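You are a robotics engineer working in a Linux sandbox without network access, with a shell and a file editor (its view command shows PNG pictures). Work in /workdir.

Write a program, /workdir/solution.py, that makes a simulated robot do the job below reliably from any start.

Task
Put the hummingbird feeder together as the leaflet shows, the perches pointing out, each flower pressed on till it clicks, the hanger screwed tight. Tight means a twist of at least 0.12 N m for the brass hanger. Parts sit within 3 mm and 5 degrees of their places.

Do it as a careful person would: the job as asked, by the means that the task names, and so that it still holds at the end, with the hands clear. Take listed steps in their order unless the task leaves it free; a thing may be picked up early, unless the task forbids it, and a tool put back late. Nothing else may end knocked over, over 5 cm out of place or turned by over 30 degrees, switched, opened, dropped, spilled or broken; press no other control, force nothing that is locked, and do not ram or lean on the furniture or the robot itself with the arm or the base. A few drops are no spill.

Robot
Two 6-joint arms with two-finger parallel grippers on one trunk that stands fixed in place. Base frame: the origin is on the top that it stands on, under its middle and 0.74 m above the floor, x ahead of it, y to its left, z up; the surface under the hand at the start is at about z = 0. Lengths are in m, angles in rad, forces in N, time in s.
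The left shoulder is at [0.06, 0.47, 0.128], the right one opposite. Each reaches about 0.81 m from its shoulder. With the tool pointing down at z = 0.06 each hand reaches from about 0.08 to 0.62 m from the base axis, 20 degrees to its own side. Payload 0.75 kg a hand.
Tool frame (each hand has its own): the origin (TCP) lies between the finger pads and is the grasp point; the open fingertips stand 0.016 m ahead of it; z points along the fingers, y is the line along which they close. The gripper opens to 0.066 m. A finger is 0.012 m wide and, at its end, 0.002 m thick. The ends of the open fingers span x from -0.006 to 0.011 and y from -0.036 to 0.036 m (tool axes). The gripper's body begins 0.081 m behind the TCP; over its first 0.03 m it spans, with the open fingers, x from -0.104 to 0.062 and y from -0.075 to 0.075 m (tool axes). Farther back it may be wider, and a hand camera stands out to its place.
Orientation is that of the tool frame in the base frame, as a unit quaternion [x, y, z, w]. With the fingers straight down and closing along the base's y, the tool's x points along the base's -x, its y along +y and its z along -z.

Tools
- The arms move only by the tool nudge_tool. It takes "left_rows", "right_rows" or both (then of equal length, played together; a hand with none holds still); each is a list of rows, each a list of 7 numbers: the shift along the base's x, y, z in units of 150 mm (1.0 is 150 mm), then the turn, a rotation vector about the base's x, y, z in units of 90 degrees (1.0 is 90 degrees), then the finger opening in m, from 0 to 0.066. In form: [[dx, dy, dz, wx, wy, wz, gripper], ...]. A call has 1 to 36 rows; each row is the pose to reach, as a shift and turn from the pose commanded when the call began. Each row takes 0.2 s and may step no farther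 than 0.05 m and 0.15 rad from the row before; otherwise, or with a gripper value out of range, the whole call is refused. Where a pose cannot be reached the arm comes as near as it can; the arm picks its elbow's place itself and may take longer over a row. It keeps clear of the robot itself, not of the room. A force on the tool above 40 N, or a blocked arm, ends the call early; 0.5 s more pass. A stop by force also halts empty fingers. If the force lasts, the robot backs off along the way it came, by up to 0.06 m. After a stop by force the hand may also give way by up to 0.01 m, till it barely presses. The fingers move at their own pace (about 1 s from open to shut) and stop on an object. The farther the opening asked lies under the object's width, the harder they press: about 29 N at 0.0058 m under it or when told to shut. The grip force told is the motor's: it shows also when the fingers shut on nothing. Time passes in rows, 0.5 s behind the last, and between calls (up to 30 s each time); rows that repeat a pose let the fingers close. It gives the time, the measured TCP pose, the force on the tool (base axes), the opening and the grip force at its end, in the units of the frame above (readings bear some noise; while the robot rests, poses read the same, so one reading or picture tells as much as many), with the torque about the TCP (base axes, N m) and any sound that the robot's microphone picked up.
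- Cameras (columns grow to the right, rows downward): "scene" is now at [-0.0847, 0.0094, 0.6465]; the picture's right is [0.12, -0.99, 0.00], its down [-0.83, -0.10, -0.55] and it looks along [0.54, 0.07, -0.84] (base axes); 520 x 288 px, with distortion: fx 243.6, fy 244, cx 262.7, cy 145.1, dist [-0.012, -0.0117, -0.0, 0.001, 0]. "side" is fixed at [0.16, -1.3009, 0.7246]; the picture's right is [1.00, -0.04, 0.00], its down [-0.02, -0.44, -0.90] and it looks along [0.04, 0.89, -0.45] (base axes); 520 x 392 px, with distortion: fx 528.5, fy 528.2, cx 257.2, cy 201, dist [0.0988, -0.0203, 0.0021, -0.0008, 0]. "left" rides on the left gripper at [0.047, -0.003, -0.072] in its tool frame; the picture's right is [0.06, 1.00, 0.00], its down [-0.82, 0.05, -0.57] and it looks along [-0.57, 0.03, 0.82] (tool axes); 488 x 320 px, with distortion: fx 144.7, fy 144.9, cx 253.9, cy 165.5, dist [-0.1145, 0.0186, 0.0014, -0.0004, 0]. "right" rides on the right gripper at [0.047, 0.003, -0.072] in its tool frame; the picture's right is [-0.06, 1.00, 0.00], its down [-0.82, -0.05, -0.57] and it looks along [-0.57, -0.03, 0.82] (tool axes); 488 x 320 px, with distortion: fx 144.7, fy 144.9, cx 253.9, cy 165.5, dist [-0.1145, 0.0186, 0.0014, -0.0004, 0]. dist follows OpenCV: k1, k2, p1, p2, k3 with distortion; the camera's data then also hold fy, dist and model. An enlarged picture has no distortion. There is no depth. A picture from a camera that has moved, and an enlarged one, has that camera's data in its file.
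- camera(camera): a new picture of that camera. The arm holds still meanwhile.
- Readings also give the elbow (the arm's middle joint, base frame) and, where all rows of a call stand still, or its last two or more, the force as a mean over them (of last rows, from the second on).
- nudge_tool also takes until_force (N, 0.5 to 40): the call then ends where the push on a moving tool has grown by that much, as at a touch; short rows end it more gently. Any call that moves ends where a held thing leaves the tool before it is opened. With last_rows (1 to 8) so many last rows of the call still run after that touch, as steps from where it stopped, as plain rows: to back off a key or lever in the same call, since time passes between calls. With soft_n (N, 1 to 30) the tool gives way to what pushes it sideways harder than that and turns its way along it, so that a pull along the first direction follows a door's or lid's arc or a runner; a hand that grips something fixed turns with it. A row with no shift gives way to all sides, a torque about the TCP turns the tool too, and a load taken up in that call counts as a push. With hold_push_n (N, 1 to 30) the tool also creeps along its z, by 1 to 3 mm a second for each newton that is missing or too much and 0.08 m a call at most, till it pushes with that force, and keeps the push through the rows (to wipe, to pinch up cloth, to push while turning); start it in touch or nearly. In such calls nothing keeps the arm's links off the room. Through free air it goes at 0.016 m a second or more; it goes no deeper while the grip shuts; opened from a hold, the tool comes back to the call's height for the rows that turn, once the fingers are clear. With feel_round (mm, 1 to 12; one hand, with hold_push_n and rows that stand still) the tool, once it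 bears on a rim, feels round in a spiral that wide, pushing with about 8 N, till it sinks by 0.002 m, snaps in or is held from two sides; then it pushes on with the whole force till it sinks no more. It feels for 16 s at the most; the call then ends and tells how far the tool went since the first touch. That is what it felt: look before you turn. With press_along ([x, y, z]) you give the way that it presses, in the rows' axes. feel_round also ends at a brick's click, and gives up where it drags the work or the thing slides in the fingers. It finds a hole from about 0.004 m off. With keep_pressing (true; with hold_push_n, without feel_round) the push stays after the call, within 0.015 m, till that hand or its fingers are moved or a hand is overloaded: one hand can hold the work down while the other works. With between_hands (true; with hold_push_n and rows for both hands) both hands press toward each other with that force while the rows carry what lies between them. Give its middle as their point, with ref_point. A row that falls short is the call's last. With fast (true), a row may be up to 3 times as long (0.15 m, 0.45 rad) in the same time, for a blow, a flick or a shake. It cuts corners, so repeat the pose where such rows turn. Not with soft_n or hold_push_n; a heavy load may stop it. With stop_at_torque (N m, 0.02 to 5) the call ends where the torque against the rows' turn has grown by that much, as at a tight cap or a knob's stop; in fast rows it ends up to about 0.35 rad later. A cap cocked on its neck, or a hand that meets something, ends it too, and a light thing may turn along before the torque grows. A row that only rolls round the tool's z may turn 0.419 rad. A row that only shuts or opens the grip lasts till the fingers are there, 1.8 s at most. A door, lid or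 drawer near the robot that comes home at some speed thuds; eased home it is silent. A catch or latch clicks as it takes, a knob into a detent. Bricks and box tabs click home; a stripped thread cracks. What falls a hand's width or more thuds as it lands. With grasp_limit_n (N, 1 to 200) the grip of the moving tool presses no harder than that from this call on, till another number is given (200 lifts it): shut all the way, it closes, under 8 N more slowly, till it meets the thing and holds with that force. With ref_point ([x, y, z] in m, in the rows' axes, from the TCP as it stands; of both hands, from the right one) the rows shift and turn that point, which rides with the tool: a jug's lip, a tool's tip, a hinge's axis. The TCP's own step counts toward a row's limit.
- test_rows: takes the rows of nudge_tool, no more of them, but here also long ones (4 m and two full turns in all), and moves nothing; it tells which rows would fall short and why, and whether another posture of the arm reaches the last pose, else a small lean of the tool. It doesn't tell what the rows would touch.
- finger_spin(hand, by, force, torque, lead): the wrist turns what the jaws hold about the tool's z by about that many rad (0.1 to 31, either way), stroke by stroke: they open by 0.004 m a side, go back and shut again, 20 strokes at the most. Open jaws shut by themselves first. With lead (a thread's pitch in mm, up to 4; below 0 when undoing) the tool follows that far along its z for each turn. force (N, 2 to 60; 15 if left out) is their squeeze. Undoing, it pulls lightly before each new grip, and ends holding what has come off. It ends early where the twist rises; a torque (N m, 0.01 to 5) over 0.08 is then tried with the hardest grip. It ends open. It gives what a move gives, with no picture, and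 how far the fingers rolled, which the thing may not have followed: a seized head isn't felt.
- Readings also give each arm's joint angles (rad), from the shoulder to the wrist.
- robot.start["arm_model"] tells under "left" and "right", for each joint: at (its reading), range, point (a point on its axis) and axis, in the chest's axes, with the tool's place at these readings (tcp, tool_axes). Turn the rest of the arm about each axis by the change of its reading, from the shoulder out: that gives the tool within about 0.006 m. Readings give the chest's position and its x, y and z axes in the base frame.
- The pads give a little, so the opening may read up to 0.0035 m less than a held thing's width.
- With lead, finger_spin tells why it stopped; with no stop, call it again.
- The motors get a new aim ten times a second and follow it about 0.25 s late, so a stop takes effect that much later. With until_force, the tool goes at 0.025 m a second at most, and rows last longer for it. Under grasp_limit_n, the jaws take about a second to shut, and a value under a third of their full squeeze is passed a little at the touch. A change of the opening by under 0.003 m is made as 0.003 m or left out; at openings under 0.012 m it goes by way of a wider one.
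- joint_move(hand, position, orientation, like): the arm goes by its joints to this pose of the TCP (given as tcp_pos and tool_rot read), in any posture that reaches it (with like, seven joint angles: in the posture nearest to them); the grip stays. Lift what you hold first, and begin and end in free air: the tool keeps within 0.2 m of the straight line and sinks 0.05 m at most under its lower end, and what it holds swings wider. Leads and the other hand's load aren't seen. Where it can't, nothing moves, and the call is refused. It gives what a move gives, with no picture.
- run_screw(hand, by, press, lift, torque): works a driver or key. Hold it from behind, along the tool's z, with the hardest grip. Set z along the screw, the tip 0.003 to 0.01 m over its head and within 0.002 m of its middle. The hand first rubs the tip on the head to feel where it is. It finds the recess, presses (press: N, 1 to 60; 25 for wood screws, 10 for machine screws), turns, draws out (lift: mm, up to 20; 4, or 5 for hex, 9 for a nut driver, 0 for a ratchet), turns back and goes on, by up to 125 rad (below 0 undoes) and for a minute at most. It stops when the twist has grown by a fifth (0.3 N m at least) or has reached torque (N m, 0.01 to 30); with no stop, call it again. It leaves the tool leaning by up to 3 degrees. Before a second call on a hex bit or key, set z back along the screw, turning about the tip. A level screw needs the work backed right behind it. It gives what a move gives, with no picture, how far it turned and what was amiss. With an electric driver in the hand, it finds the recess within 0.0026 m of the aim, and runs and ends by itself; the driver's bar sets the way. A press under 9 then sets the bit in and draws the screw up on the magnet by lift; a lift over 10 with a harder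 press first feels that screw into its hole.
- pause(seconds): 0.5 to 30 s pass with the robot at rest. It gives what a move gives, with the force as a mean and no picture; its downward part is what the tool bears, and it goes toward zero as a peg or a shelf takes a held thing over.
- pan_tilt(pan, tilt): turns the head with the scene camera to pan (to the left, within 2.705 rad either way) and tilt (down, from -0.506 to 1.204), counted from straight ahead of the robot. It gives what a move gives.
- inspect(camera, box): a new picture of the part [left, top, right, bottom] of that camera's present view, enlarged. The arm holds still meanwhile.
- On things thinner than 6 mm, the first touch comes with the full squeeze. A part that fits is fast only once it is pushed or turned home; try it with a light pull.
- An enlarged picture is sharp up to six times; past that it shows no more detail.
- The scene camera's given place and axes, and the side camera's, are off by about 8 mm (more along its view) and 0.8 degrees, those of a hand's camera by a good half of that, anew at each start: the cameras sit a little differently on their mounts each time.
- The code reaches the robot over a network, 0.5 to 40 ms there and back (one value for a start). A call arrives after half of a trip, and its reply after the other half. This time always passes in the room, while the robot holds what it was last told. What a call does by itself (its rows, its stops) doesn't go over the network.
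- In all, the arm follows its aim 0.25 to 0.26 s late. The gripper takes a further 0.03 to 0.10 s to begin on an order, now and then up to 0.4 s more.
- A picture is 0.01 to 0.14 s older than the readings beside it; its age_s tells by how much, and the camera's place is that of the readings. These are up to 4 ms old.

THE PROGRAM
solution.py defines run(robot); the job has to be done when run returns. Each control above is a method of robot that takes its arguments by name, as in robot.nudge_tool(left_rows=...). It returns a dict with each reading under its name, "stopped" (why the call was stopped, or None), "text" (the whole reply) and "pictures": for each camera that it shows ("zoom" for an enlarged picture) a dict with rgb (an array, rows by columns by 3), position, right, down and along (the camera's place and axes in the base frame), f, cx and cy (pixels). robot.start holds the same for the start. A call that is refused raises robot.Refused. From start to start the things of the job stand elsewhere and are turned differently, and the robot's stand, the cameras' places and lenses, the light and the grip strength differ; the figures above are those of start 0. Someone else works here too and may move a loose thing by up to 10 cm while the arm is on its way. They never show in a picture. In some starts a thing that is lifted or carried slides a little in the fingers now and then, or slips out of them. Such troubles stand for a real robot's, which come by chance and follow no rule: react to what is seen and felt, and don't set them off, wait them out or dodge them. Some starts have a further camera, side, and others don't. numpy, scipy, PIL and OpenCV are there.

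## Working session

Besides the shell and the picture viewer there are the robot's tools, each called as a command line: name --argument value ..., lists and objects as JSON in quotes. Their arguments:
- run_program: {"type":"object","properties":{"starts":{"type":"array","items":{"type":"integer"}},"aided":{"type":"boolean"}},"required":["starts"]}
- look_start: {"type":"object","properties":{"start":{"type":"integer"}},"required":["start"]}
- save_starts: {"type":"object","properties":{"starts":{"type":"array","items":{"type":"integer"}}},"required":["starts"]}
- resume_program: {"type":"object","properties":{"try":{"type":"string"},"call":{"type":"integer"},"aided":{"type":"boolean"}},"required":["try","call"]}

Start 0 reads:
t: 0.0
left_tcp_pos: [0.3497, 0.0438, 0.2137]
left_tool_rot: [0.003, 1.0, 0.01, -0.007]
left_contact_force: [0.6, 0.0, -0.5]
left_torque: [-0.01, -0.03, 0.0]
left_finger_gap: 0.066
left_finger_force: 0.0
left_joint angles: [0.974, 0.672, 0.0, 0.602, 0.002, 1.892, 0.967]
left_elbow: [0.191, 0.2768, 0.326]
right_tcp_pos: [0.3055, -0.2854, 0.2825]
right_tool_rot: [-0.002, 1.0, -0.005, -0.008]
right_contact_force: [1.0, 0.6, -0.3]
right_torque: [-0.01, -0.05, -0.01]
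right_finger_gap: 0.066
right_finger_force: 0.1
right_joint angles: [0.644, -0.147, 0.0, 1.555, 0.002, 1.754, 0.641]
right_elbow: [0.0721, -0.461, 0.434]
chest position: [-0.0001, -0.0, 0.1281]
chest axes: [[1.0, 0.0, 0.0], [0.0, 1.0, 0.0], [0.0, 0.0, 1.0]]
head pan, tilt: [0.124, 0.993]
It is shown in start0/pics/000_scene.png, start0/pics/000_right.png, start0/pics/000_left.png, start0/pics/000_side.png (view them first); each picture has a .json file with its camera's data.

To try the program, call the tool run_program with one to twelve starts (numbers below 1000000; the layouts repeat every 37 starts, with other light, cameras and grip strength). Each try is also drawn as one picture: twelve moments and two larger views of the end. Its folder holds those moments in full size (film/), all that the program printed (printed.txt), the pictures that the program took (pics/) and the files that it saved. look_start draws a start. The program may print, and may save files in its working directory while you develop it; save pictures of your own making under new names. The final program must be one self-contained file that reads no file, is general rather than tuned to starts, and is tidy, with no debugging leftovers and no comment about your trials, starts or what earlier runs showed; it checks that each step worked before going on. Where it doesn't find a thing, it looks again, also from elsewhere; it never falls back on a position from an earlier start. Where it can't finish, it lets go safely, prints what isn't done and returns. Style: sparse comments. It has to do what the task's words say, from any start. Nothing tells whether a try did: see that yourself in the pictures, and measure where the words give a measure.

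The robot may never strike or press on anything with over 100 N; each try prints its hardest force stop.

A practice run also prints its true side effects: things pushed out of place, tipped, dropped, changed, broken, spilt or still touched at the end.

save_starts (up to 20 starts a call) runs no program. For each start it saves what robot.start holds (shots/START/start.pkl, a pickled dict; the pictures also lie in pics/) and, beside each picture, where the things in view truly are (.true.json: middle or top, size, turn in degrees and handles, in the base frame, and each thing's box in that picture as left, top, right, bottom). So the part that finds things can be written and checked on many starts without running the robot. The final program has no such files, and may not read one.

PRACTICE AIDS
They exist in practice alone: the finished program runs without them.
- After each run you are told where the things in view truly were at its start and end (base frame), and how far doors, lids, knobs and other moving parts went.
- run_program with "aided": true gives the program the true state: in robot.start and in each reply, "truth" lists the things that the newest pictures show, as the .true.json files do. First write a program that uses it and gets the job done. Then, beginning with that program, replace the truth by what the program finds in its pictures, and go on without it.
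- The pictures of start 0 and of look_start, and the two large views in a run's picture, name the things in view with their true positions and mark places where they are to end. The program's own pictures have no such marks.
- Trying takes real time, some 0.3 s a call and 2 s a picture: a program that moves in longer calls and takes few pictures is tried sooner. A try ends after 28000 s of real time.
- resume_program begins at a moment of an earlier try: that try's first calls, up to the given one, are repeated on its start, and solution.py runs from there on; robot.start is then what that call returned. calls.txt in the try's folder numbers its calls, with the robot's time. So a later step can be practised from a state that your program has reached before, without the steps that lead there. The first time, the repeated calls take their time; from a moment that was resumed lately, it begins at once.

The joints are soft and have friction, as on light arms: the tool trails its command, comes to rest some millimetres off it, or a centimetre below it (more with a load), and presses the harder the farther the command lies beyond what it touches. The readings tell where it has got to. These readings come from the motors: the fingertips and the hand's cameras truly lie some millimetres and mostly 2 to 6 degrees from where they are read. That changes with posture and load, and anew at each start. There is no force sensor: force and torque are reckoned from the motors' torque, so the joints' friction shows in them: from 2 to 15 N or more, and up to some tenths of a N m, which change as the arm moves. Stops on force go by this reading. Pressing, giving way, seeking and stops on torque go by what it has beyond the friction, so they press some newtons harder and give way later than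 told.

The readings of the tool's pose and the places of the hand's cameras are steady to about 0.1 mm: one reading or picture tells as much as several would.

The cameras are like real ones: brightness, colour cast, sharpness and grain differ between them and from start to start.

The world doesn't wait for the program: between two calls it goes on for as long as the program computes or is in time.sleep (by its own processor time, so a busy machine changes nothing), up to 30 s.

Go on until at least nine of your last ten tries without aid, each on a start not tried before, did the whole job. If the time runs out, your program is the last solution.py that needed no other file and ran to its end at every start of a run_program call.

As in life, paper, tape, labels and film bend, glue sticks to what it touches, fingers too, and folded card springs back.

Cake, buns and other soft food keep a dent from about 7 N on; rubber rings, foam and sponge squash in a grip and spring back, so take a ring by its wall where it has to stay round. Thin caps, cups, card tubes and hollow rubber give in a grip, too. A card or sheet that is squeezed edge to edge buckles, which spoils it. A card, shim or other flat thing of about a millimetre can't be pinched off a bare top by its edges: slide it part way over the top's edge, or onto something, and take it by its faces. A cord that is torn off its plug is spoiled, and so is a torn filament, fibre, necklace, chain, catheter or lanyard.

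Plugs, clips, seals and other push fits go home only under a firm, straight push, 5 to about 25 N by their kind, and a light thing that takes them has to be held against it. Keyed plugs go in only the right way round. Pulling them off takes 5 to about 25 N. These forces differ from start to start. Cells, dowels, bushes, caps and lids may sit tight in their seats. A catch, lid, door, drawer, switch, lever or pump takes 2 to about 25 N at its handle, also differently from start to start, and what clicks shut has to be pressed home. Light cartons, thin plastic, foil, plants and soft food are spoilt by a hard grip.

```bash
cd /workdir; ls -laR . | head -50; cat start0/pics/*.json; nproc; free -g; python3 -c "import numpy, scipy, cv2, PIL; print(numpy.__version__, scipy.__version__, cv2.__version__, PIL.__version__)"; python3 --version
```

```text
.:
total 16
drwxr-xr-x  4 agent agent 4096 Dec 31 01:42 .
drwxr-xr-x 22 root  root  4096 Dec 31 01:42 ..
drwxr-xr-x  2 agent agent 4096 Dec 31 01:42 pics
drwxr-xr-x  3 agent agent 4096 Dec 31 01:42 start0

./pics:
total 8
drwxr-xr-x 2 agent agent 4096 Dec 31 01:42 .
drwxr-xr-x 4 agent agent 4096 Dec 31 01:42 ..

./start0:
total 12
drwxr-xr-x 3 agent agent 4096 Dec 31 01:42 .
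drwxr-xr-x 4 agent agent 4096 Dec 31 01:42 ..
drwxr-xr-x 2 agent agent 4096 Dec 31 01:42 pics

./start0/pics:
total 1068
drwxr-xr-x 2 agent agent   4096 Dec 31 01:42 .
drwxr-xr-x 3 agent agent   4096 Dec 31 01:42 ..
-rw-r--r-- 1 agent agent    277 Jan  1  1970 000_left.json
-rw-r--r-- 1 agent agent 257808 Jan  1  1970 000_left.png
-rw-r--r-- 1 agent agent    280 Jan  1  1970 000_right.json
-rw-r--r-- 1 agent agent 241811 Jan  1  1970 000_right.png
-rw-r--r-- 1 agent agent    272 Jan  1  1970 000_scene.json
-rw-r--r-- 1 agent agent 273186 Jan  1  1970 000_scene.png
-rw-r--r-- 1 agent agent    276 Jan  1  1970 000_side.json
-rw-r--r-- 1 agent agent 287384 Jan  1  1970 000_side.png
{"position": [0.3034, 0.0399, 0.2869], "right": [-0.0529, 0.9984, 0.0193], "down": [0.8246, 0.0328, 0.5647], "along": [0.5631, 0.0459, -0.8251], "f": 144.7, "cx": 253.9, "cy": 165.5, "fy": 144.9, "dist": [-0.1145, 0.0186, 0.0014, -0.0004, 0], "model": "radial", "age_s": 0.032}{"position": [0.2585, -0.2818, 0.3552], "right": [0.0566, 0.9984, -0.0115], "down": [0.8255, -0.0403, 0.5629], "along": [0.5614, -0.0414, -0.8264], "f": 144.7, "cx": 253.9, "cy": 165.5, "fy": 144.9, "dist": [-0.1145, 0.0186, 0.0014, -0.0004, 0], "model": "radial", "age_s": 0.047}{"position": [-0.0847, 0.0094, 0.6465], "right": [0.124, -0.9923, 0.0], "down": [-0.831, -0.1039, -0.5465], "along": [0.5423, 0.0678, -0.8375], "f": 243.6, "cx": 262.7, "cy": 145.1, "fy": 244.0, "dist": [-0.012, -0.0117, -0.0, 0.001, 0], "model": "radial", "age_s": 0.024}{"position": [0.16, -1.3009, 0.7246], "right": [0.9992, -0.0411, 0.0], "down": [-0.0183, -0.4448, -0.8954], "along": [0.0368, 0.8947, -0.4452], "f": 528.5, "cx": 257.2, "cy": 201.0, "fy": 528.2, "dist": [0.0988, -0.0203, 0.0021, -0.0008, 0], "model": "radial", "age_s": 0.115}2
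               total        used        free      shared  buff/cache   available
Mem:               3           0           3           0           0           3
Swap:              0           0           0
2.3.5 1.16.1 4.12.0 12.3.0
Python 3.13.15
```

View /workdir/start0/pics/000_scene.png

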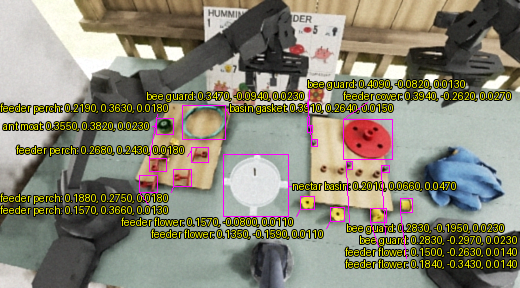

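View /workdir/start0/pics/000_right.png

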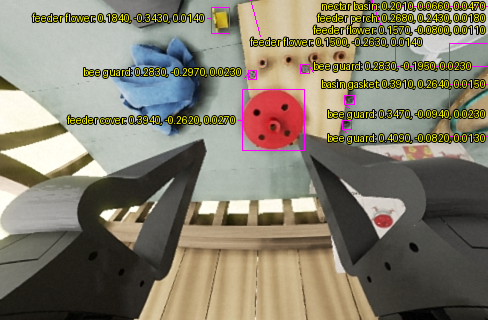

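View /workdir/start0/pics/000_left.png

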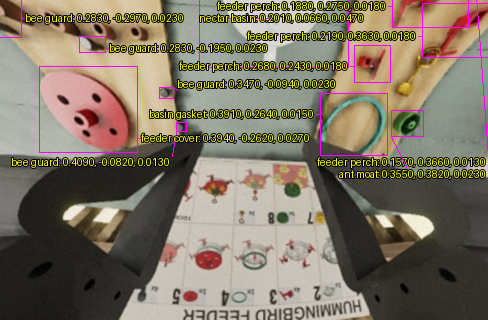

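View /workdir/start0/pics/000_side.png

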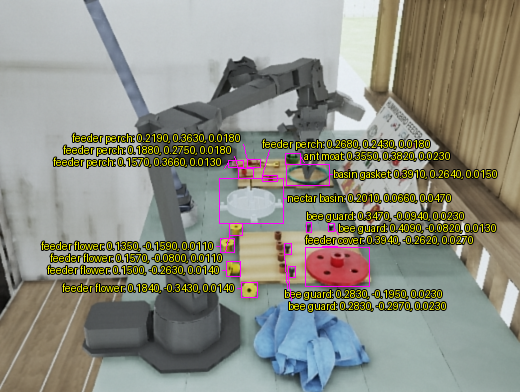

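save_starts --starts '[0,1,2,3,4,5,6,7,8,9,10,11,12,13,14,15,16,17,18,19]'

```text
shots/0: start.pkl, pics/000_scene.true.json, pics/000_right.true.json, pics/000_left.true.json, pics/000_side.true.json
shots/1: start.pkl, pics/000_scene.true.json, pics/000_right.true.json, pics/000_left.true.json, pics/000_side.true.json
shots/2: start.pkl, pics/000_scene.true.json, pics/000_right.true.json, pics/000_left.true.json, pics/000_side.true.json
shots/3: start.pkl, pics/000_scene.true.json, pics/000_right.true.json, pics/000_left.true.json, pics/000_side.true.json
shots/4: start.pkl, pics/000_scene.true.json, pics/000_right.true.json, pics/000_left.true.json, pics/000_side.true.json
shots/5: start.pkl, pics/000_scene.true.json, pics/000_right.true.json, pics/000_left.true.json, pics/000_side.true.json
shots/6: start.pkl, pics/000_scene.true.json, pics/000_right.true.json, pics/000_left.true.json, pics/000_side.true.json
shots/7: start.pkl, pics/000_scene.true.json, pics/000_right.true.json, pics/000_left.true.json, pics/000_side.true.json
shots/8: start.pkl, pics/000_scene.true.json, pics/000_right.true.json, pics/000_left.true.json, pics/000_side.true.json
shots/9: start.pkl, pics/000_scene.true.json, pics/000_right.true.json, pics/000_left.true.json, pics/000_side.true.json
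shots/10: start.pkl, pics/000_scene.true.json, pics/000_right.true.json, pics/000_left.true.json, pics/000_side.true.json
shots/11: start.pkl, pics/000_scene.true.json, pics/000_right.true.json, pics/000_left.true.json, pics/000_side.true.json
shots/12: start.pkl, pics/000_scene.true.json, pics/000_right.true.json, pics/000_left.true.json, pics/000_side.true.json
shots/13: start.pkl, pics/000_scene.true.json, pics/000_right.true.json, pics/000_left.true.json, pics/000_side.true.json
shots/14: start.pkl, pics/000_scene.true.json, pics/000_right.true.json, pics/000_left.true.json, pics/000_side.true.json
shots/15: start.pkl, pics/000_scene.true.json, pics/000_right.true.json, pics/000_left.true.json, pics/000_side.true.json
shots/16: start.pkl, pics/000_scene.true.json, pics/000_right.true.json, pics/000_left.true.json, pics/000_side.true.json
shots/17: start.pkl, pics/000_scene.true.json, pics/000_right.true.json, pics/000_left.true.json, pics/000_side.true.json
shots/18: start.pkl, pics/000_scene.true.json, pics/000_right.true.json, pics/000_left.true.json, pics/000_side.true.json
shots/19: start.pkl, pics/000_scene.true.json, pics/000_right.true.json, pics/000_left.true.json, pics/000_side.true.json
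```

look_start --start 1

```text
t: 0.0
left_tcp_pos: [0.338, 0.1029, 0.2507]
left_tool_rot: [0.002, 1.0, 0.01, -0.007]
left_contact_force: [-1.1, 0.2, -0.1]
left_torque: [0.01, 0.0, -0.02]
left_finger_gap: 0.0661
left_finger_force: 0.1
left_joint angles: [0.922, 0.408, 0.0, 0.925, 0.0, 1.833, 0.918]
left_elbow: [0.1648, 0.3319, 0.3799]
right_tcp_pos: [0.3504, -0.2278, 0.2418]
right_tool_rot: [-0.003, 1.0, -0.006, -0.008]
right_contact_force: [-0.6, -0.4, 0.2]
right_torque: [0.02, 0.02, -0.01]
right_finger_gap: 0.0661
right_finger_force: 0.0
right_joint angles: [0.696, 0.077, 0.0, 1.429, 0.0, 1.655, 0.689]
right_elbow: [0.123, -0.4171, 0.4231]
chest position: [-0.0, 0.0, 0.1281]
chest axes: [[1.0, 0.0, 0.0], [0.0, 1.0, 0.0], [0.0, 0.0, 1.0]]
head pan, tilt: [0.051, 1.08]
pictures: runs/002_start1/pics/000_scene.png, runs/002_start1/pics/000_right.png, runs/002_start1/pics/000_left.png, runs/002_start1/pics/000_side.png
```

```bash
cd /workdir; python3 -c "
import json
d=json.load(open('shots/0/pics/000_scene.true.json'))
print(type(d))
for t in (d if isinstance(d,list) else d.get('things',d)): print(t)
"; python3 -c "
import pickle
d=pickle.load(open('/workdir/shots/0/start.pkl','rb'))
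for k,v in d.items():
    if k!='pictures': print(k,':',v)
for k,v in d['pictures'].items(): print(k,{a:b for a,b in v.items() if a!='rgb'})
"
```

```text
<class 'dict'>
{'name': 'nectar basin', 'centre': [0.201, 0.066, 0.047], 'size': [0.143, 0.143, 0.094], 'yaw': 49.0, 'tilt': 0, 'foot_top_z': [0.0, 0.094], 'box': [223, 154, 288, 216]}
{'name': 'feeder perch', 'centre': [0.188, 0.275, 0.018], 'size': [0.042, 0.048, 0.016], 'yaw': -79.0, 'tilt': 0, 'foot_top_z': [0.01, 0.026], 'box': [173, 169, 191, 186]}
{'name': 'feeder perch', 'centre': [0.157, 0.366, 0.013], 'size': [0.042, 0.048, 0.016], 'yaw': -83.0, 'tilt': 15, 'foot_top_z': [0.0, 0.026], 'box': [139, 175, 157, 192]}
{'name': 'feeder perch', 'centre': [0.268, 0.243, 0.018], 'size': [0.042, 0.048, 0.016], 'yaw': 90.0, 'tilt': 0, 'foot_top_z': [0.01, 0.026], 'box': [191, 147, 208, 162]}
{'name': 'feeder perch', 'centre': [0.219, 0.363, 0.018], 'size': [0.042, 0.048, 0.016], 'yaw': 8.0, 'tilt': 0, 'foot_top_z': [0.01, 0.026], 'box': [149, 158, 166, 171]}
{'name': 'basin gasket', 'centre': [0.391, 0.264, 0.015], 'size': [0.14, 0.14, 0.01], 'yaw': -90.0, 'tilt': 0, 'foot_top_z': [0.01, 0.021], 'box': [182, 105, 225, 139]}
{'name': 'feeder cover', 'centre': [0.394, -0.262, 0.027], 'size': [0.149, 0.149, 0.034], 'yaw': 5.0, 'tilt': 0, 'foot_top_z': [0.01, 0.044], 'box': [343, 119, 392, 159]}
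{'name': 'bee guard', 'centre': [0.347, -0.094, 0.023], 'size': [0.015, 0.015, 0.025], 'yaw': -14.0, 'tilt': 0, 'foot_top_z': [0.01, 0.035], 'box': [311, 139, 317, 146]}
{'name': 'bee guard', 'centre': [0.409, -0.082, 0.013], 'size': [0.015, 0.015, 0.025], 'yaw': -71.0, 'tilt': 0, 'foot_top_z': [0.0, 0.025], 'box': [307, 125, 312, 132]}
{'name': 'bee guard', 'centre': [0.283, -0.195, 0.023], 'size': [0.015, 0.015, 0.025], 'yaw': -50.0, 'tilt': 0, 'foot_top_z': [0.01, 0.035], 'box': [346, 161, 352, 169]}
{'name': 'bee guard', 'centre': [0.283, -0.297, 0.023], 'size': [0.015, 0.015, 0.025], 'yaw': 88.0, 'tilt': 0, 'foot_top_z': [0.01, 0.035], 'box': [381, 165, 389, 172]}
{'name': 'ant moat', 'centre': [0.355, 0.382, 0.023], 'size': [0.05, 0.05, 0.025], 'yaw': -90.0, 'tilt': 0, 'foot_top_z': [0.01, 0.035], 'box': [156, 118, 173, 134]}
{'name': 'feeder flower', 'centre': [0.157, -0.08, 0.011], 'size': [0.034, 0.032, 0.022], 'yaw': 173.0, 'tilt': 0, 'foot_top_z': [0.0, 0.022], 'box': [300, 196, 314, 209]}
{'name': 'feeder flower', 'centre': [0.135, -0.159, 0.011], 'size': [0.034, 0.032, 0.022], 'yaw': -98.0, 'tilt': 0, 'foot_top_z': [0.0, 0.022], 'box': [330, 207, 344, 221]}
{'name': 'feeder flower', 'centre': [0.15, -0.263, 0.014], 'size': [0.034, 0.032, 0.022], 'yaw': -83.0, 'tilt': 77, 'foot_top_z': [-0.011, 0.039], 'box': [370, 208, 386, 222]}
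{'name': 'feeder flower', 'centre': [0.184, -0.343, 0.014], 'size': [0.034, 0.032, 0.022], 'yaw': 8.0, 'tilt': 77, 'foot_top_z': [-0.011, 0.039], 'box': [400, 198, 412, 212]}
stopped : None
text : t: 0.0
left_tcp_pos: [0.3497, 0.0438, 0.2137]
left_tool_rot: [0.003, 1.0, 0.01, -0.007]
left_contact_force: [0.6, 0.0, -0.5]
left_torque: [-0.01, -0.03, 0.0]
left_finger_gap: 0.066
left_finger_force: 0.0
left_joint angles: [0.974, 0.672, 0.0, 0.602, 0.002, 1.892, 0.967]
left_elbow: [0.191, 0.2768, 0.326]
right_tcp_pos: [0.3055, -0.2854, 0.2825]
right_tool_rot: [-0.002, 1.0, -0.005, -0.008]
right_contact_force: [1.0, 0.6, -0.3]
right_torque: [-0.01, -0.05, -0.01]
right_finger_gap: 0.066
right_finger_force: 0.1
right_joint angles: [0.644, -0.147, 0.0, 1.555, 0.002, 1.754, 0.641]
right_elbow: [0.0721, -0.461, 0.434]
chest position: [-0.0001, -0.0, 0.1281]
chest axes: [[1.0, 0.0, 0.0], [0.0, 1.0, 0.0], [0.0, 0.0, 1.0]]
head pan, tilt: [0.124, 0.993]
t : 0.0
left_tcp_pos : [0.3497, 0.0438, 0.2137]
left_tool_rot : [0.003, 1.0, 0.01, -0.007]
left_contact_force : [0.6, 0.0, -0.5]
left_torque : [-0.01, -0.03, 0.0]
left_finger_gap : 0.066
left_finger_force : 0.0
left_joint angles : [0.974, 0.672, 0.0, 0.602, 0.002, 1.892, 0.967]
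left_elbow : [0.191, 0.2768, 0.326]
right_tcp_pos : [0.3055, -0.2854, 0.2825]
right_tool_rot : [-0.002, 1.0, -0.005, -0.008]
right_contact_force : [1.0, 0.6, -0.3]
right_torque : [-0.01, -0.05, -0.01]
right_finger_gap : 0.066
right_finger_force : 0.1
right_joint angles : [0.644, -0.147, 0.0, 1.555, 0.002, 1.754, 0.641]
right_elbow : [0.0721, -0.461, 0.434]
chest position : [-0.0001, -0.0, 0.1281]
chest axes : [[1.0, 0.0, 0.0], [0.0, 1.0, 0.0], [0.0, 0.0, 1.0]]
head pan, tilt : [0.124, 0.993]
arm_model : {'left': {'at': [0.97354, 0.67143, 0.0, 0.60266, 0.00157, 1.89176, 0.96674], 'range': [[-3.05433, 3.05433], [-1.81514, 1.22173], [0.0, 0.0], [0.03491, 3.10669], [-3.05433, 3.05433], [-1.8326, 2.19911], [-3.05433, 3.05433]], 'point': [[0.06, 0.47, -0.048], [0.06, 0.47, 0.0], [0.06, 0.47, 0.0], [0.1912, 0.2771, 0.1979], [0.2987, 0.119, 0.2564], [0.3525, 0.0399, 0.2856], [0.351, 0.0419, 0.1809]], 'axis': [[0.0, 0.0, -1.0], [0.8269, 0.5624, 0.0], [0.0, 0.0, 0.0], [0.8269, 0.5624, 0.0], [-0.5378, 0.7907, -0.2924], [0.8271, 0.562, -0.0015], [0.0149, -0.0192, 0.9997]], 'slides': [False, False, False, False, False, False, False], 'tcp': [0.3496, 0.0438, 0.0859], 'tool_axes': [[-0.9999, 0.0063, 0.0142], [0.0066, 0.9998, 0.0191], [-0.0141, 0.0192, -0.9997]]}, 'right': {'at': [0.64368, -0.14661, 0.0, 1.55456, 0.00227, 1.75336, 0.63984], 'range': [[-3.05433, 3.05433], [-1.81514, 1.22173], [0.0, 0.0], [0.03491, 3.10669], [-3.05433, 3.05433], [-1.8326, 2.19911], [-3.05433, 3.05433]], 'point': [[0.06, -0.47, -0.048], [0.06, -0.47, 0.0], [0.06, -0.47, 0.0], [0.0721, -0.4609, 0.3055], [0.2299, -0.3425, 0.3379], [0.3089, -0.2833, 0.3541], [0.3071, -0.2843, 0.2494]], 'axis': [[0.0, 0.0, 1.0], [-0.6002, 0.7999, 0.0], [0.0, 0.0, 0.0], [-0.6002, 0.7999, 0.0], [0.7893, 0.5922, 0.162], [-0.6005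, 0.7996, 0.0023], [-0.0173, -0.0101, -0.9998]], 'slides': [False, False, False, False, False, False, False], 'tcp': [0.3055, -0.2853, 0.1544], 'tool_axes': [[-0.9999, -0.0034, 0.0165], [-0.0036, 0.9999, -0.01], [-0.0165, -0.0101, -0.9998]]}}
scene {'position': array([-0.0847,  0.0094,  0.6465]), 'right': array([ 0.124 , -0.9923,  0.    ]), 'down': array([-0.831 , -0.1039, -0.5465]), 'along': array([ 0.5423,  0.0678, -0.8375]), 'f': 243.6, 'cx': 262.7, 'cy': 145.1, 'fy': 244.0, 'dist': array([-0.012 , -0.0117, -0.    ,  0.001 ,  0.    ]), 'model': 'radial', 'age_s': 0.024}
right {'position': array([ 0.2585, -0.2818,  0.3552]), 'right': array([ 0.0566,  0.9984, -0.0115]), 'down': array([ 0.8255, -0.0403,  0.5629]), 'along': array([ 0.5614, -0.0414, -0.8264]), 'f': 144.7, 'cx': 253.9, 'cy': 165.5, 'fy': 144.9, 'dist': array([-0.1145,  0.0186,  0.0014, -0.0004,  0.    ]), 'model': 'radial', 'age_s': 0.047}
left {'position': array([0.3034, 0.0399, 0.2869]), 'right': array([-0.0529,  0.9984,  0.0193]), 'down': array([0.8246, 0.0328, 0.5647]), 'along': array([ 0.5631,  0.0459, -0.8251]), 'f': 144.7, 'cx': 253.9, 'cy': 165.5, 'fy': 144.9, 'dist': array([-0.1145,  0.0186,  0.0014, -0.0004,  0.    ]), 'model': 'radial', 'age_s': 0.032}
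side {'position': array([ 0.16  , -1.3009,  0.7246]), 'right': array([ 0.9992, -0.0411,  0.    ]), 'down': array([-0.0183, -0.4448, -0.8954]), 'along': array([ 0.0368,  0.8947, -0.4452]), 'f': 528.5, 'cx': 257.2, 'cy': 201.0, 'fy': 528.2, 'dist': array([ 0.0988, -0.0203,  0.0021, -0.0008,  0.    ]), 'model': 'radial', 'age_s': 0.115}
```

View /workdir/runs/002_start1/pics/000_scene.png

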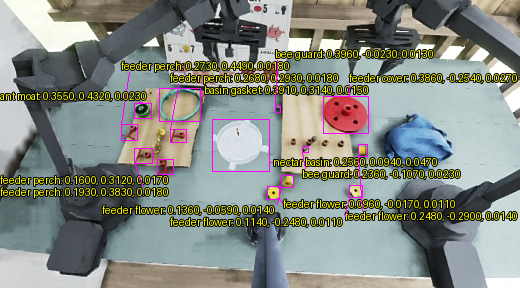

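```bash
cd /workdir; cat > solution.py <<'EOF'
import numpy as np
from PIL import Image
def run(robot):
    n=10
    L=[[ -0.0, 0.35/0.15*(i+1)/n, 0.1/0.15*(i+1)/n,0,0,0,0.066] for i in range(n)]
    R=[[ 0, -0.15/0.15*(i+1)/n, 0.05/0.15*(i+1)/n,0,0,0,0.066] for i in range(n)]
    r=robot.nudge_tool(left_rows=L,right_rows=R)
    print(r['text']); print(r.keys(), r['pictures'].keys())
    r=robot.pan_tilt(pan=0.1,tilt=0.75)
    print(r['text']); print(r['pictures'].keys())
    r=robot.camera(camera='scene')
    for box in ([190,60,340,180],[195,65,275,125],[260,65,340,125],[195,110,275,170],[260,110,340,170]):
        r=robot.inspect(camera='scene',box=box)
        print(r['text']); p=r['pictures']['zoom']; print({a:b for a,b in p.items() if a!='rgb'},p['rgb'].shape)
    r=robot.pan_tilt(pan=0.124,tilt=0.993)
    for box in ([215,150,300,220],[130,95,230,160],[130,140,230,200],[300,110,400,170],[290,160,420,230]):
        r=robot.inspect(camera='scene',box=box)
        p=r['pictures']['zoom']; print({a:b for a,b in p.items() if a!='rgb'},p['rgb'].shape)
    for box in ([210,170,300,230],[220,140,340,200],[205,215,300,305],[280,210,380,300]):
        r=robot.inspect(camera='side',box=box)
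        p=r['pictures']['zoom']; print({a:b for a,b in p.items() if a!='rgb'},p['rgb'].shape)
EOF
python3 -c "
import json
d=json.load(open('shots/0/pics/000_scene.true.json'))
print(d.keys())
for k in d:
    if k!='things': print(k,d[k])
"
```

```text
dict_keys(['time_s', 'things'])
time_s 0.0
```

run_program --starts '[0]' --aided true

```text
start 0: the program ran to its end; ended at 5 s after 18 calls; force stops 0; side effects: none; picture: runs/003_start0/film.png
truly, at the start (base frame, m): nectar basin middle [0.201, 0.066, 0.047], turned 49.0 degrees; feeder perch middle [0.188, 0.275, 0.018], turned -79.0 degrees; feeder perch middle [0.157, 0.366, 0.013], turned -83.0 degrees; feeder perch middle [0.268, 0.243, 0.018], turned 90.0 degrees; feeder perch middle [0.219, 0.363, 0.018], turned 8.0 degrees; basin gasket middle [0.391, 0.264, 0.015], turned -90.0 degrees; feeder cover middle [0.394, -0.262, 0.027], turned 5.0 degrees; bee guard middle [0.347, -0.094, 0.023], turned -14.0 degrees; bee guard middle [0.409, -0.082, 0.013], turned -71.0 degrees; bee guard middle [0.283, -0.195, 0.023], turned -50.0 degrees; bee guard middle [0.283, -0.297, 0.023], turned 88.0 degrees; ant moat middle [0.355, 0.382, 0.023], turned -90.0 degrees; feeder flower middle [0.157, -0.08, 0.011], turned 173.0 degrees; feeder flower middle [0.135, -0.159, 0.011], turned -98.0 degrees; feeder flower middle [0.15, -0.263, 0.014], turned -83.0 degrees; feeder flower middle [0.184, -0.343, 0.014], turned 8.0 degrees
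truly, at the end (base frame, m): nectar basin middle [0.201, 0.066, 0.047], turned 49.0 degrees; feeder perch middle [0.188, 0.275, 0.018], turned -79.0 degrees; feeder perch middle [0.157, 0.366, 0.013], turned -83.0 degrees; feeder perch middle [0.268, 0.243, 0.018], turned 90.0 degrees; feeder perch middle [0.219, 0.363, 0.018], turned 8.0 degrees; basin gasket middle [0.391, 0.264, 0.015], turned -90.0 degrees; feeder cover middle [0.394, -0.262, 0.027], turned 5.0 degrees; bee guard middle [0.347, -0.094, 0.023], turned -14.0 degrees; bee guard middle [0.409, -0.082, 0.013], turned -71.0 degrees; bee guard middle [0.283, -0.195, 0.023], turned -50.0 degrees; bee guard middle [0.283, -0.297, 0.023], turned 88.0 degrees; ant moat middle [0.355, 0.382, 0.023], turned -90.0 degrees; feeder flower middle [0.157, -0.08, 0.011], turned 173.0 degrees; feeder flower middle [0.135, -0.159, 0.011], turned -98.0 degrees; feeder flower middle [0.15, -0.263, 0.014], turned -83.0 degrees; feeder flower middle [0.184, -0.343, 0.014], turned 8.0 degrees
rray([-0.0699,  0.0089,  0.6667]), 'right': array([ 0.0983, -0.9952,  0.    ]), 'down': array([-0.6791, -0.0671, -0.7309]), 'along': array([ 0.7274,  0.0718, -0.6824]), 'f': 1173.5, 'cx': 80.0, 'cy': 168.9, 'age_s': 0.046} (289, 520, 3)
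{'position': array([-0.0848,  0.0094,  0.6464]), 'right': array([ 0.124 , -0.9923,  0.    ]), 'down': array([-0.8315, -0.1039, -0.5458]), 'along': array([ 0.5416,  0.0677, -0.8379]), 'f': 1004.4, 'cx': 281.6, 'cy': -20.2, 'age_s': 0.043} (289, 520, 3)
{'position': array([-0.0848,  0.0094,  0.6464]), 'right': array([ 0.124 , -0.9923,  0.    ]), 'down': array([-0.8315, -0.1039, -0.5458]), 'along': array([ 0.5415,  0.0677, -0.8379]), 'f': 1076.6, 'cx': 627.7, 'cy': 222.6, 'age_s': 0.053} (289, 520, 3)
{'position': array([-0.0848,  0.0094,  0.6464]), 'right': array([ 0.124 , -0.9923,  0.    ]), 'down': array([-0.8315, -0.1039, -0.5457]), 'along': array([ 0.5415,  0.0677, -0.838 ]), 'f': 1166.7, 'cx': 658.4, 'cy': 24.5, 'age_s': 0.03} (289, 520, 3)
{'position': array([-0.0848,  0.0094,  0.6464]), 'right': array([ 0.124 , -0.9923,  0.    ]), 'down': array([-0.8315, -0.1039, -0.5457]), 'along': array([ 0.5415,  0.0677, -0.838 ]), 'f': 1170.1, 'cx': -160.7, 'cy': 168.8, 'age_s': 0.03} (289, 520, 3)
{'position': array([-0.0848,  0.0094,  0.6464]), 'right': array([ 0.124 , -0.9923,  0.    ]), 'down': array([-0.8315, -0.1039, -0.5457]), 'along': array([ 0.5415,  0.0677, -0.838 ]), 'f': 965.0, 'cx': -108.4, 'cy': -54.6, 'age_s': 0.05} (289, 520, 3)
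{'position': array([ 0.16  , -1.3009,  0.7246]), 'right': array([ 0.9992, -0.0411,  0.    ]), 'down': array([-0.0183, -0.4448, -0.8954]), 'along': array([ 0.0368,  0.8947, -0.4452]), 'f': 3055.6, 'cx': 272.5, 'cy': 201.4, 'age_s': 0.117} (392, 520, 3)
{'position': array([ 0.16  , -1.3009,  0.7246]), 'right': array([ 0.9992, -0.0411,  0.    ]), 'down': array([-0.0183, -0.4448, -0.8954]), 'along': array([ 0.0368,  0.8947, -0.4452]), 'f': 2294.3, 'cx': 161.1, 'cy': 330.3, 'age_s': 0.117} (392, 520, 3)
{'position': array([ 0.16  , -1.3009,  0.7246]), 'right': array([ 0.9992, -0.0411,  0.    ]), 'down': array([-0.0183, -0.4448, -0.8954]), 'along': array([ 0.0368,  0.8947, -0.4452]), 'f': 2309.5, 'cx': 280.3, 'cy': -61.0, 'age_s': 0.06} (392, 520, 3)
{'position': array([ 0.16  , -1.3009,  0.7246]), 'right': array([ 0.9992, -0.0411,  0.    ]), 'down': array([-0.0183, -0.4448, -0.8954]), 'along': array([ 0.0368,  0.8947, -0.4452]), 'f': 2309.5, 'cx': -56.8, 'cy': -39.2, 'age_s': 0.08} (392, 520, 3)
```

```bash
cd /workdir; ls -R runs/003_start0; cat runs/003_start0/calls.txt; head -60 runs/003_start0/printed.txt
```

```text
runs/003_start0:
calls.txt
film
film.png
pics
printed.txt
solution.py

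runs/003_start0/film:
00_0s.png
01_0s.png
02_0s.png
03_4s.png
04_4s.png
05_4s.png
06_4s.png
07_4s.png
08_4s.png
09_5s.png
10_5s.png
11_5s.png

runs/003_start0/pics:
000_left.json
000_left.png
000_right.json
000_right.png
000_scene.json
000_scene.png
000_side.json
000_side.png
003_scene.json
003_scene.png
004_zoom.json
004_zoom.png
005_zoom.json
005_zoom.png
006_zoom.json
006_zoom.png
007_zoom.json
007_zoom.png
008_zoom.json
008_zoom.png
010_zoom.json
010_zoom.png
011_zoom.json
011_zoom.png
012_zoom.json
012_zoom.png
013_zoom.json
013_zoom.png
014_zoom.json
014_zoom.png
015_zoom.json
015_zoom.png
016_zoom.json
016_zoom.png
017_zoom.json
017_zoom.png
018_zoom.json
018_zoom.png
1 2.5 s nudge_tool
2 3.7 s pan_tilt
3 3.7 s camera
4 3.7 s inspect
5 3.7 s inspect
6 3.7 s inspect
7 3.7 s inspect
8 3.7 s inspect
9 4.9 s pan_tilt
10 4.9 s inspect
11 4.9 s inspect
12 4.9 s inspect
13 4.9 s inspect
14 5.0 s inspect
15 5.0 s inspect
16 5.0 s inspect
17 5.0 s inspect
18 5.0 s inspect
t: 2.5
left_tcp_pos: [0.3525, 0.3916, 0.319]
left_tool_rot: [0.003, 1.0, 0.002, -0.007]
left_contact_force: [5.9, -1.7, 3.0]
left_torque: [-0.05, -0.08, 0.07]
left_finger_gap: 0.066
left_finger_force: 0.1
left_joint angles: [0.262, -0.136, 0.0, 1.417, 0.0, 1.876, 0.257]
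left_elbow: [0.078, 0.465, 0.4331]
right_tcp_pos: [0.3067, -0.4329, 0.3281]
right_tool_rot: [-0.001, 1.0, -0.003, -0.015]
right_contact_force: [0.7, 0.5, -3.2]
right_torque: [-0.01, -0.07, -0.07]
right_finger_gap: 0.066
right_finger_force: 0.1
right_joint angles: [0.15, -0.291, 0.0, 1.538, 0.0, 1.925, 0.147]
right_elbow: [0.031, -0.4742, 0.433]
left joints allow a turn about the tool's z of: [3.316, -2.793]
right joints allow a turn about the tool's z of: [2.793, -3.142]
chest position: [-0.0001, -0.0, 0.1281]
chest axes: [[1.0, 0.0, 0.0], [0.0, 1.0, 0.0], [0.0, 0.0, 1.0]]
head pan, tilt: [0.124, 0.993]
dict_keys(['stopped', 'text', 't', 'left_tcp_pos', 'left_tool_rot', 'left_contact_force', 'left_torque', 'left_finger_gap', 'left_finger_force', 'left_joint angles', 'left_elbow', 'right_tcp_pos', 'right_tool_rot', 'right_contact_force', 'right_torque', 'right_finger_gap', 'right_finger_force', 'right_joint angles', 'right_elbow', "left joints allow a turn about the tool's z of", "right joints allow a turn about the tool's z of", 'chest position', 'chest axes', 'head pan, tilt', 'truth', 'pictures']) dict_keys([])
t: 3.7
left_tcp_pos: [0.3523, 0.3916, 0.319]
left_tool_rot: [0.004, 1.0, 0.002, -0.008]
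left_contact_force: [5.9, -1.2, 3.5]
left_torque: [0.01, -0.08, 0.09]
left_finger_gap: 0.066
left_finger_force: 0.1
left_joint angles: [0.262, -0.136, 0.0, 1.419, 0.002, 1.876, 0.255]
left_elbow: [0.0768, 0.4652, 0.4329]
right_tcp_pos: [0.3066, -0.4329, 0.3283]
right_tool_rot: [-0.002, 1.0, -0.002, -0.014]
right_contact_force: [0.3, 0.7, -2.6]
right_torque: [-0.05, -0.06, -0.1]
right_finger_gap: 0.066
right_finger_force: 0.1
right_joint angles: [0.148, -0.291, 0.0, 1.538, 0.0, 1.925, 0.145]
right_elbow: [0.031, -0.4742, 0.433]
chest position: [-0.0001, -0.0, 0.1281]
chest axes: [[1.0, 0.0, 0.0], [0.0, 1.0, 0.0], [0.0, 0.0, 1.0]]
head pan, tilt: [0.098, 0.75]
dict_keys([])
2.40 times; it has an f, cx and cy of its own
{'position': array([-0.0699,  0.0089,  0.6667]), 'right': array([ 0.0983, -0.9952,  0.    ]), 'down': array([-0.6792, -0.0671, -0.7309]), 'along': array([ 0.7274,  0.0718, -0.6825]), 'f': 585.5, 'cx': 254.6, 'cy': 204.9, 'age_s': 0.039} (289, 520, 3)
4.80 times; it has an f, cx and cy of its own
{'position': array([-0.0699,  0.0089,  0.6667]), 'right': array([ 0.0983, -0.9952,  0.    ]), 'down': array([-0.6792, -0.0671, -0.7309]), 'along': array([ 0.7274,  0.0718, -0.6825]), 'f': 1170.1, 'cx': 393.7, 'cy': 385.3, 'age_s': 0.026} (289, 520, 3)
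4.81 times; it has an f, cx and cy of its own
{'position': array([-0.0699,  0.0089,  0.6667]), 'right': array([ 0.0983, -0.9952,  0.    ]), 'down': array([-0.6791, -0.0671, -0.7309]), 'along': array([ 0.7274,  0.0718, -0.6824]), 'f': 1171.8, 'cx': 80.1, 'cy': 385.5, 'age_s': 0.036} (289, 520, 3)
4.82 times; it has an f, cx and cy of its own
{'position': array([-0.0699,  0.0089,  0.6667]), 'right': array([ 0.0983, -0.9952,  0.    ]), 'down': array([-0.6791, -0.0671, -0.7309]), 'along': array([ 0.7274,  0.0718, -0.6824]), 'f': 1173.5, 'cx': 393.8, 'cy': 168.9, 'age_s': 0.036} (289, 520, 3)
4.82 times; it has an f, cx and cy of its own
{'position': array([-0.0699,  0.0089,  0.6667]), 'right': array([ 0.0983, -0.9952,  0.    ]), 'down': array([-0.6791, -0.0671, -0.7309]), 'along': array([ 0.7274,  0.0718, -0.6824]), 'f': 1173.5, 'cx': 80.0, 'cy': 168.9, 'age_s': 0.046} (289, 520, 3)
{'position': array([-0.0848,  0.0094,  0.6464]), 'right': array([ 0.124 , -0.9923,  0.    ]), 'down': array([-0.8315, -0.1039, -0.5458]), 'along': array([ 0.5416,  0.0677, -0.8379]), 'f': 1004.4, 'cx': 281.6, 'cy': -20.2, 'age_s': 0.043} (289, 520, 3)
{'position': array([-0.0848,  0.0094,  0.6464]), 'right': array([ 0.124 , -0.9923,  0.    ]), 'down': array([-0.8315, -0.1039, -0.5458]), 'along': array([ 0.5415,  0.0677, -0.8379]), 'f': 1076.6, 'cx': 627.7, 'cy': 222.6, 'age_s': 0.053} (289, 520, 3)
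{'position': array([-0.0848,  0.0094,  0.6464]), 'right': array([ 0.124 , -0.9923,  0.    ]), 'down': array([-0.8315, -0.1039, -0.5457]), 'along': array([ 0.5415,  0.0677, -0.838 ]), 'f': 1166.7, 'cx': 658.4, 'cy': 24.5, 'age_s': 0.03} (289, 520, 3)
{'position': array([-0.0848,  0.0094,  0.6464]), 'right': array([ 0.124 , -0.9923,  0.    ]), 'down': array([-0.8315, -0.1039, -0.5457]), 'along': array([ 0.5415,  0.0677, -0.838 ]), 'f': 1170.1, 'cx': -160.7, 'cy': 168.8, 'age_s': 0.03} (289, 520, 3)
{'position': array([-0.0848,  0.0094,  0.6464]), 'right': array([ 0.124 , -0.9923,  0.    ]), 'down': array([-0.8315, -0.1039, -0.5457]), 'along': array([ 0.5415,  0.0677, -0.838 ]), 'f': 965.0, 'cx': -108.4, 'cy': -54.6, 'age_s': 0.05} (289, 520, 3)
{'position': array([ 0.16  , -1.3009,  0.7246]), 'right': array([ 0.9992, -0.0411,  0.    ]), 'down': array([-0.0183, -0.4448, -0.8954]), 'along': array([ 0.0368,  0.8947, -0.4452]), 'f': 3055.6, 'cx': 272.5, 'cy': 201.4, 'age_s': 0.117} (392, 520, 3)
```

```bash
cd /workdir; mkdir -p tools scratch; cat > tools/mont.py <<'EOF'
import sys
from PIL import Image, ImageDraw
def mont(files,out,cols=2,scale=1.0,label=True):
    ims=[Image.open(f).convert('RGB') for f in files]
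    ims=[i.resize((int(i.width*scale),int(i.height*scale)),Image.BICUBIC) for i in ims]
    w=max(i.width for i in ims);h=max(i.height for i in ims)
    rows=(len(ims)+cols-1)//cols
    M=Image.new('RGB',(w*cols,h*rows))
    d=ImageDraw.Draw(M)
    for k,i in enumerate(ims):
        M.paste(i,((k%cols)*w,(k//cols)*h))
        if label: d.text(((k%cols)*w+2,(k//cols)*h+2),'/'.join(files[k].split('/')[-3::2]),fill=(255,0,255))
    M.save(out)
if __name__=='__main__':
    mont(sys.argv[4:],sys.argv[1],int(sys.argv[2]),float(sys.argv[3]))
EOF
P=runs/003_start0/pics; python3 tools/mont.py scratch/a.png 2 1.7 $P/00[5-8]_zoom.png; python3 tools/mont.py scratch/b.png 2 1.7 $P/01[0-4]_zoom.png $P/004_zoom.png;  python3 tools/mont.py scratch/c.png 2 1.7 $P/01[5-8]_zoom.png
```

```text
(no output)
```

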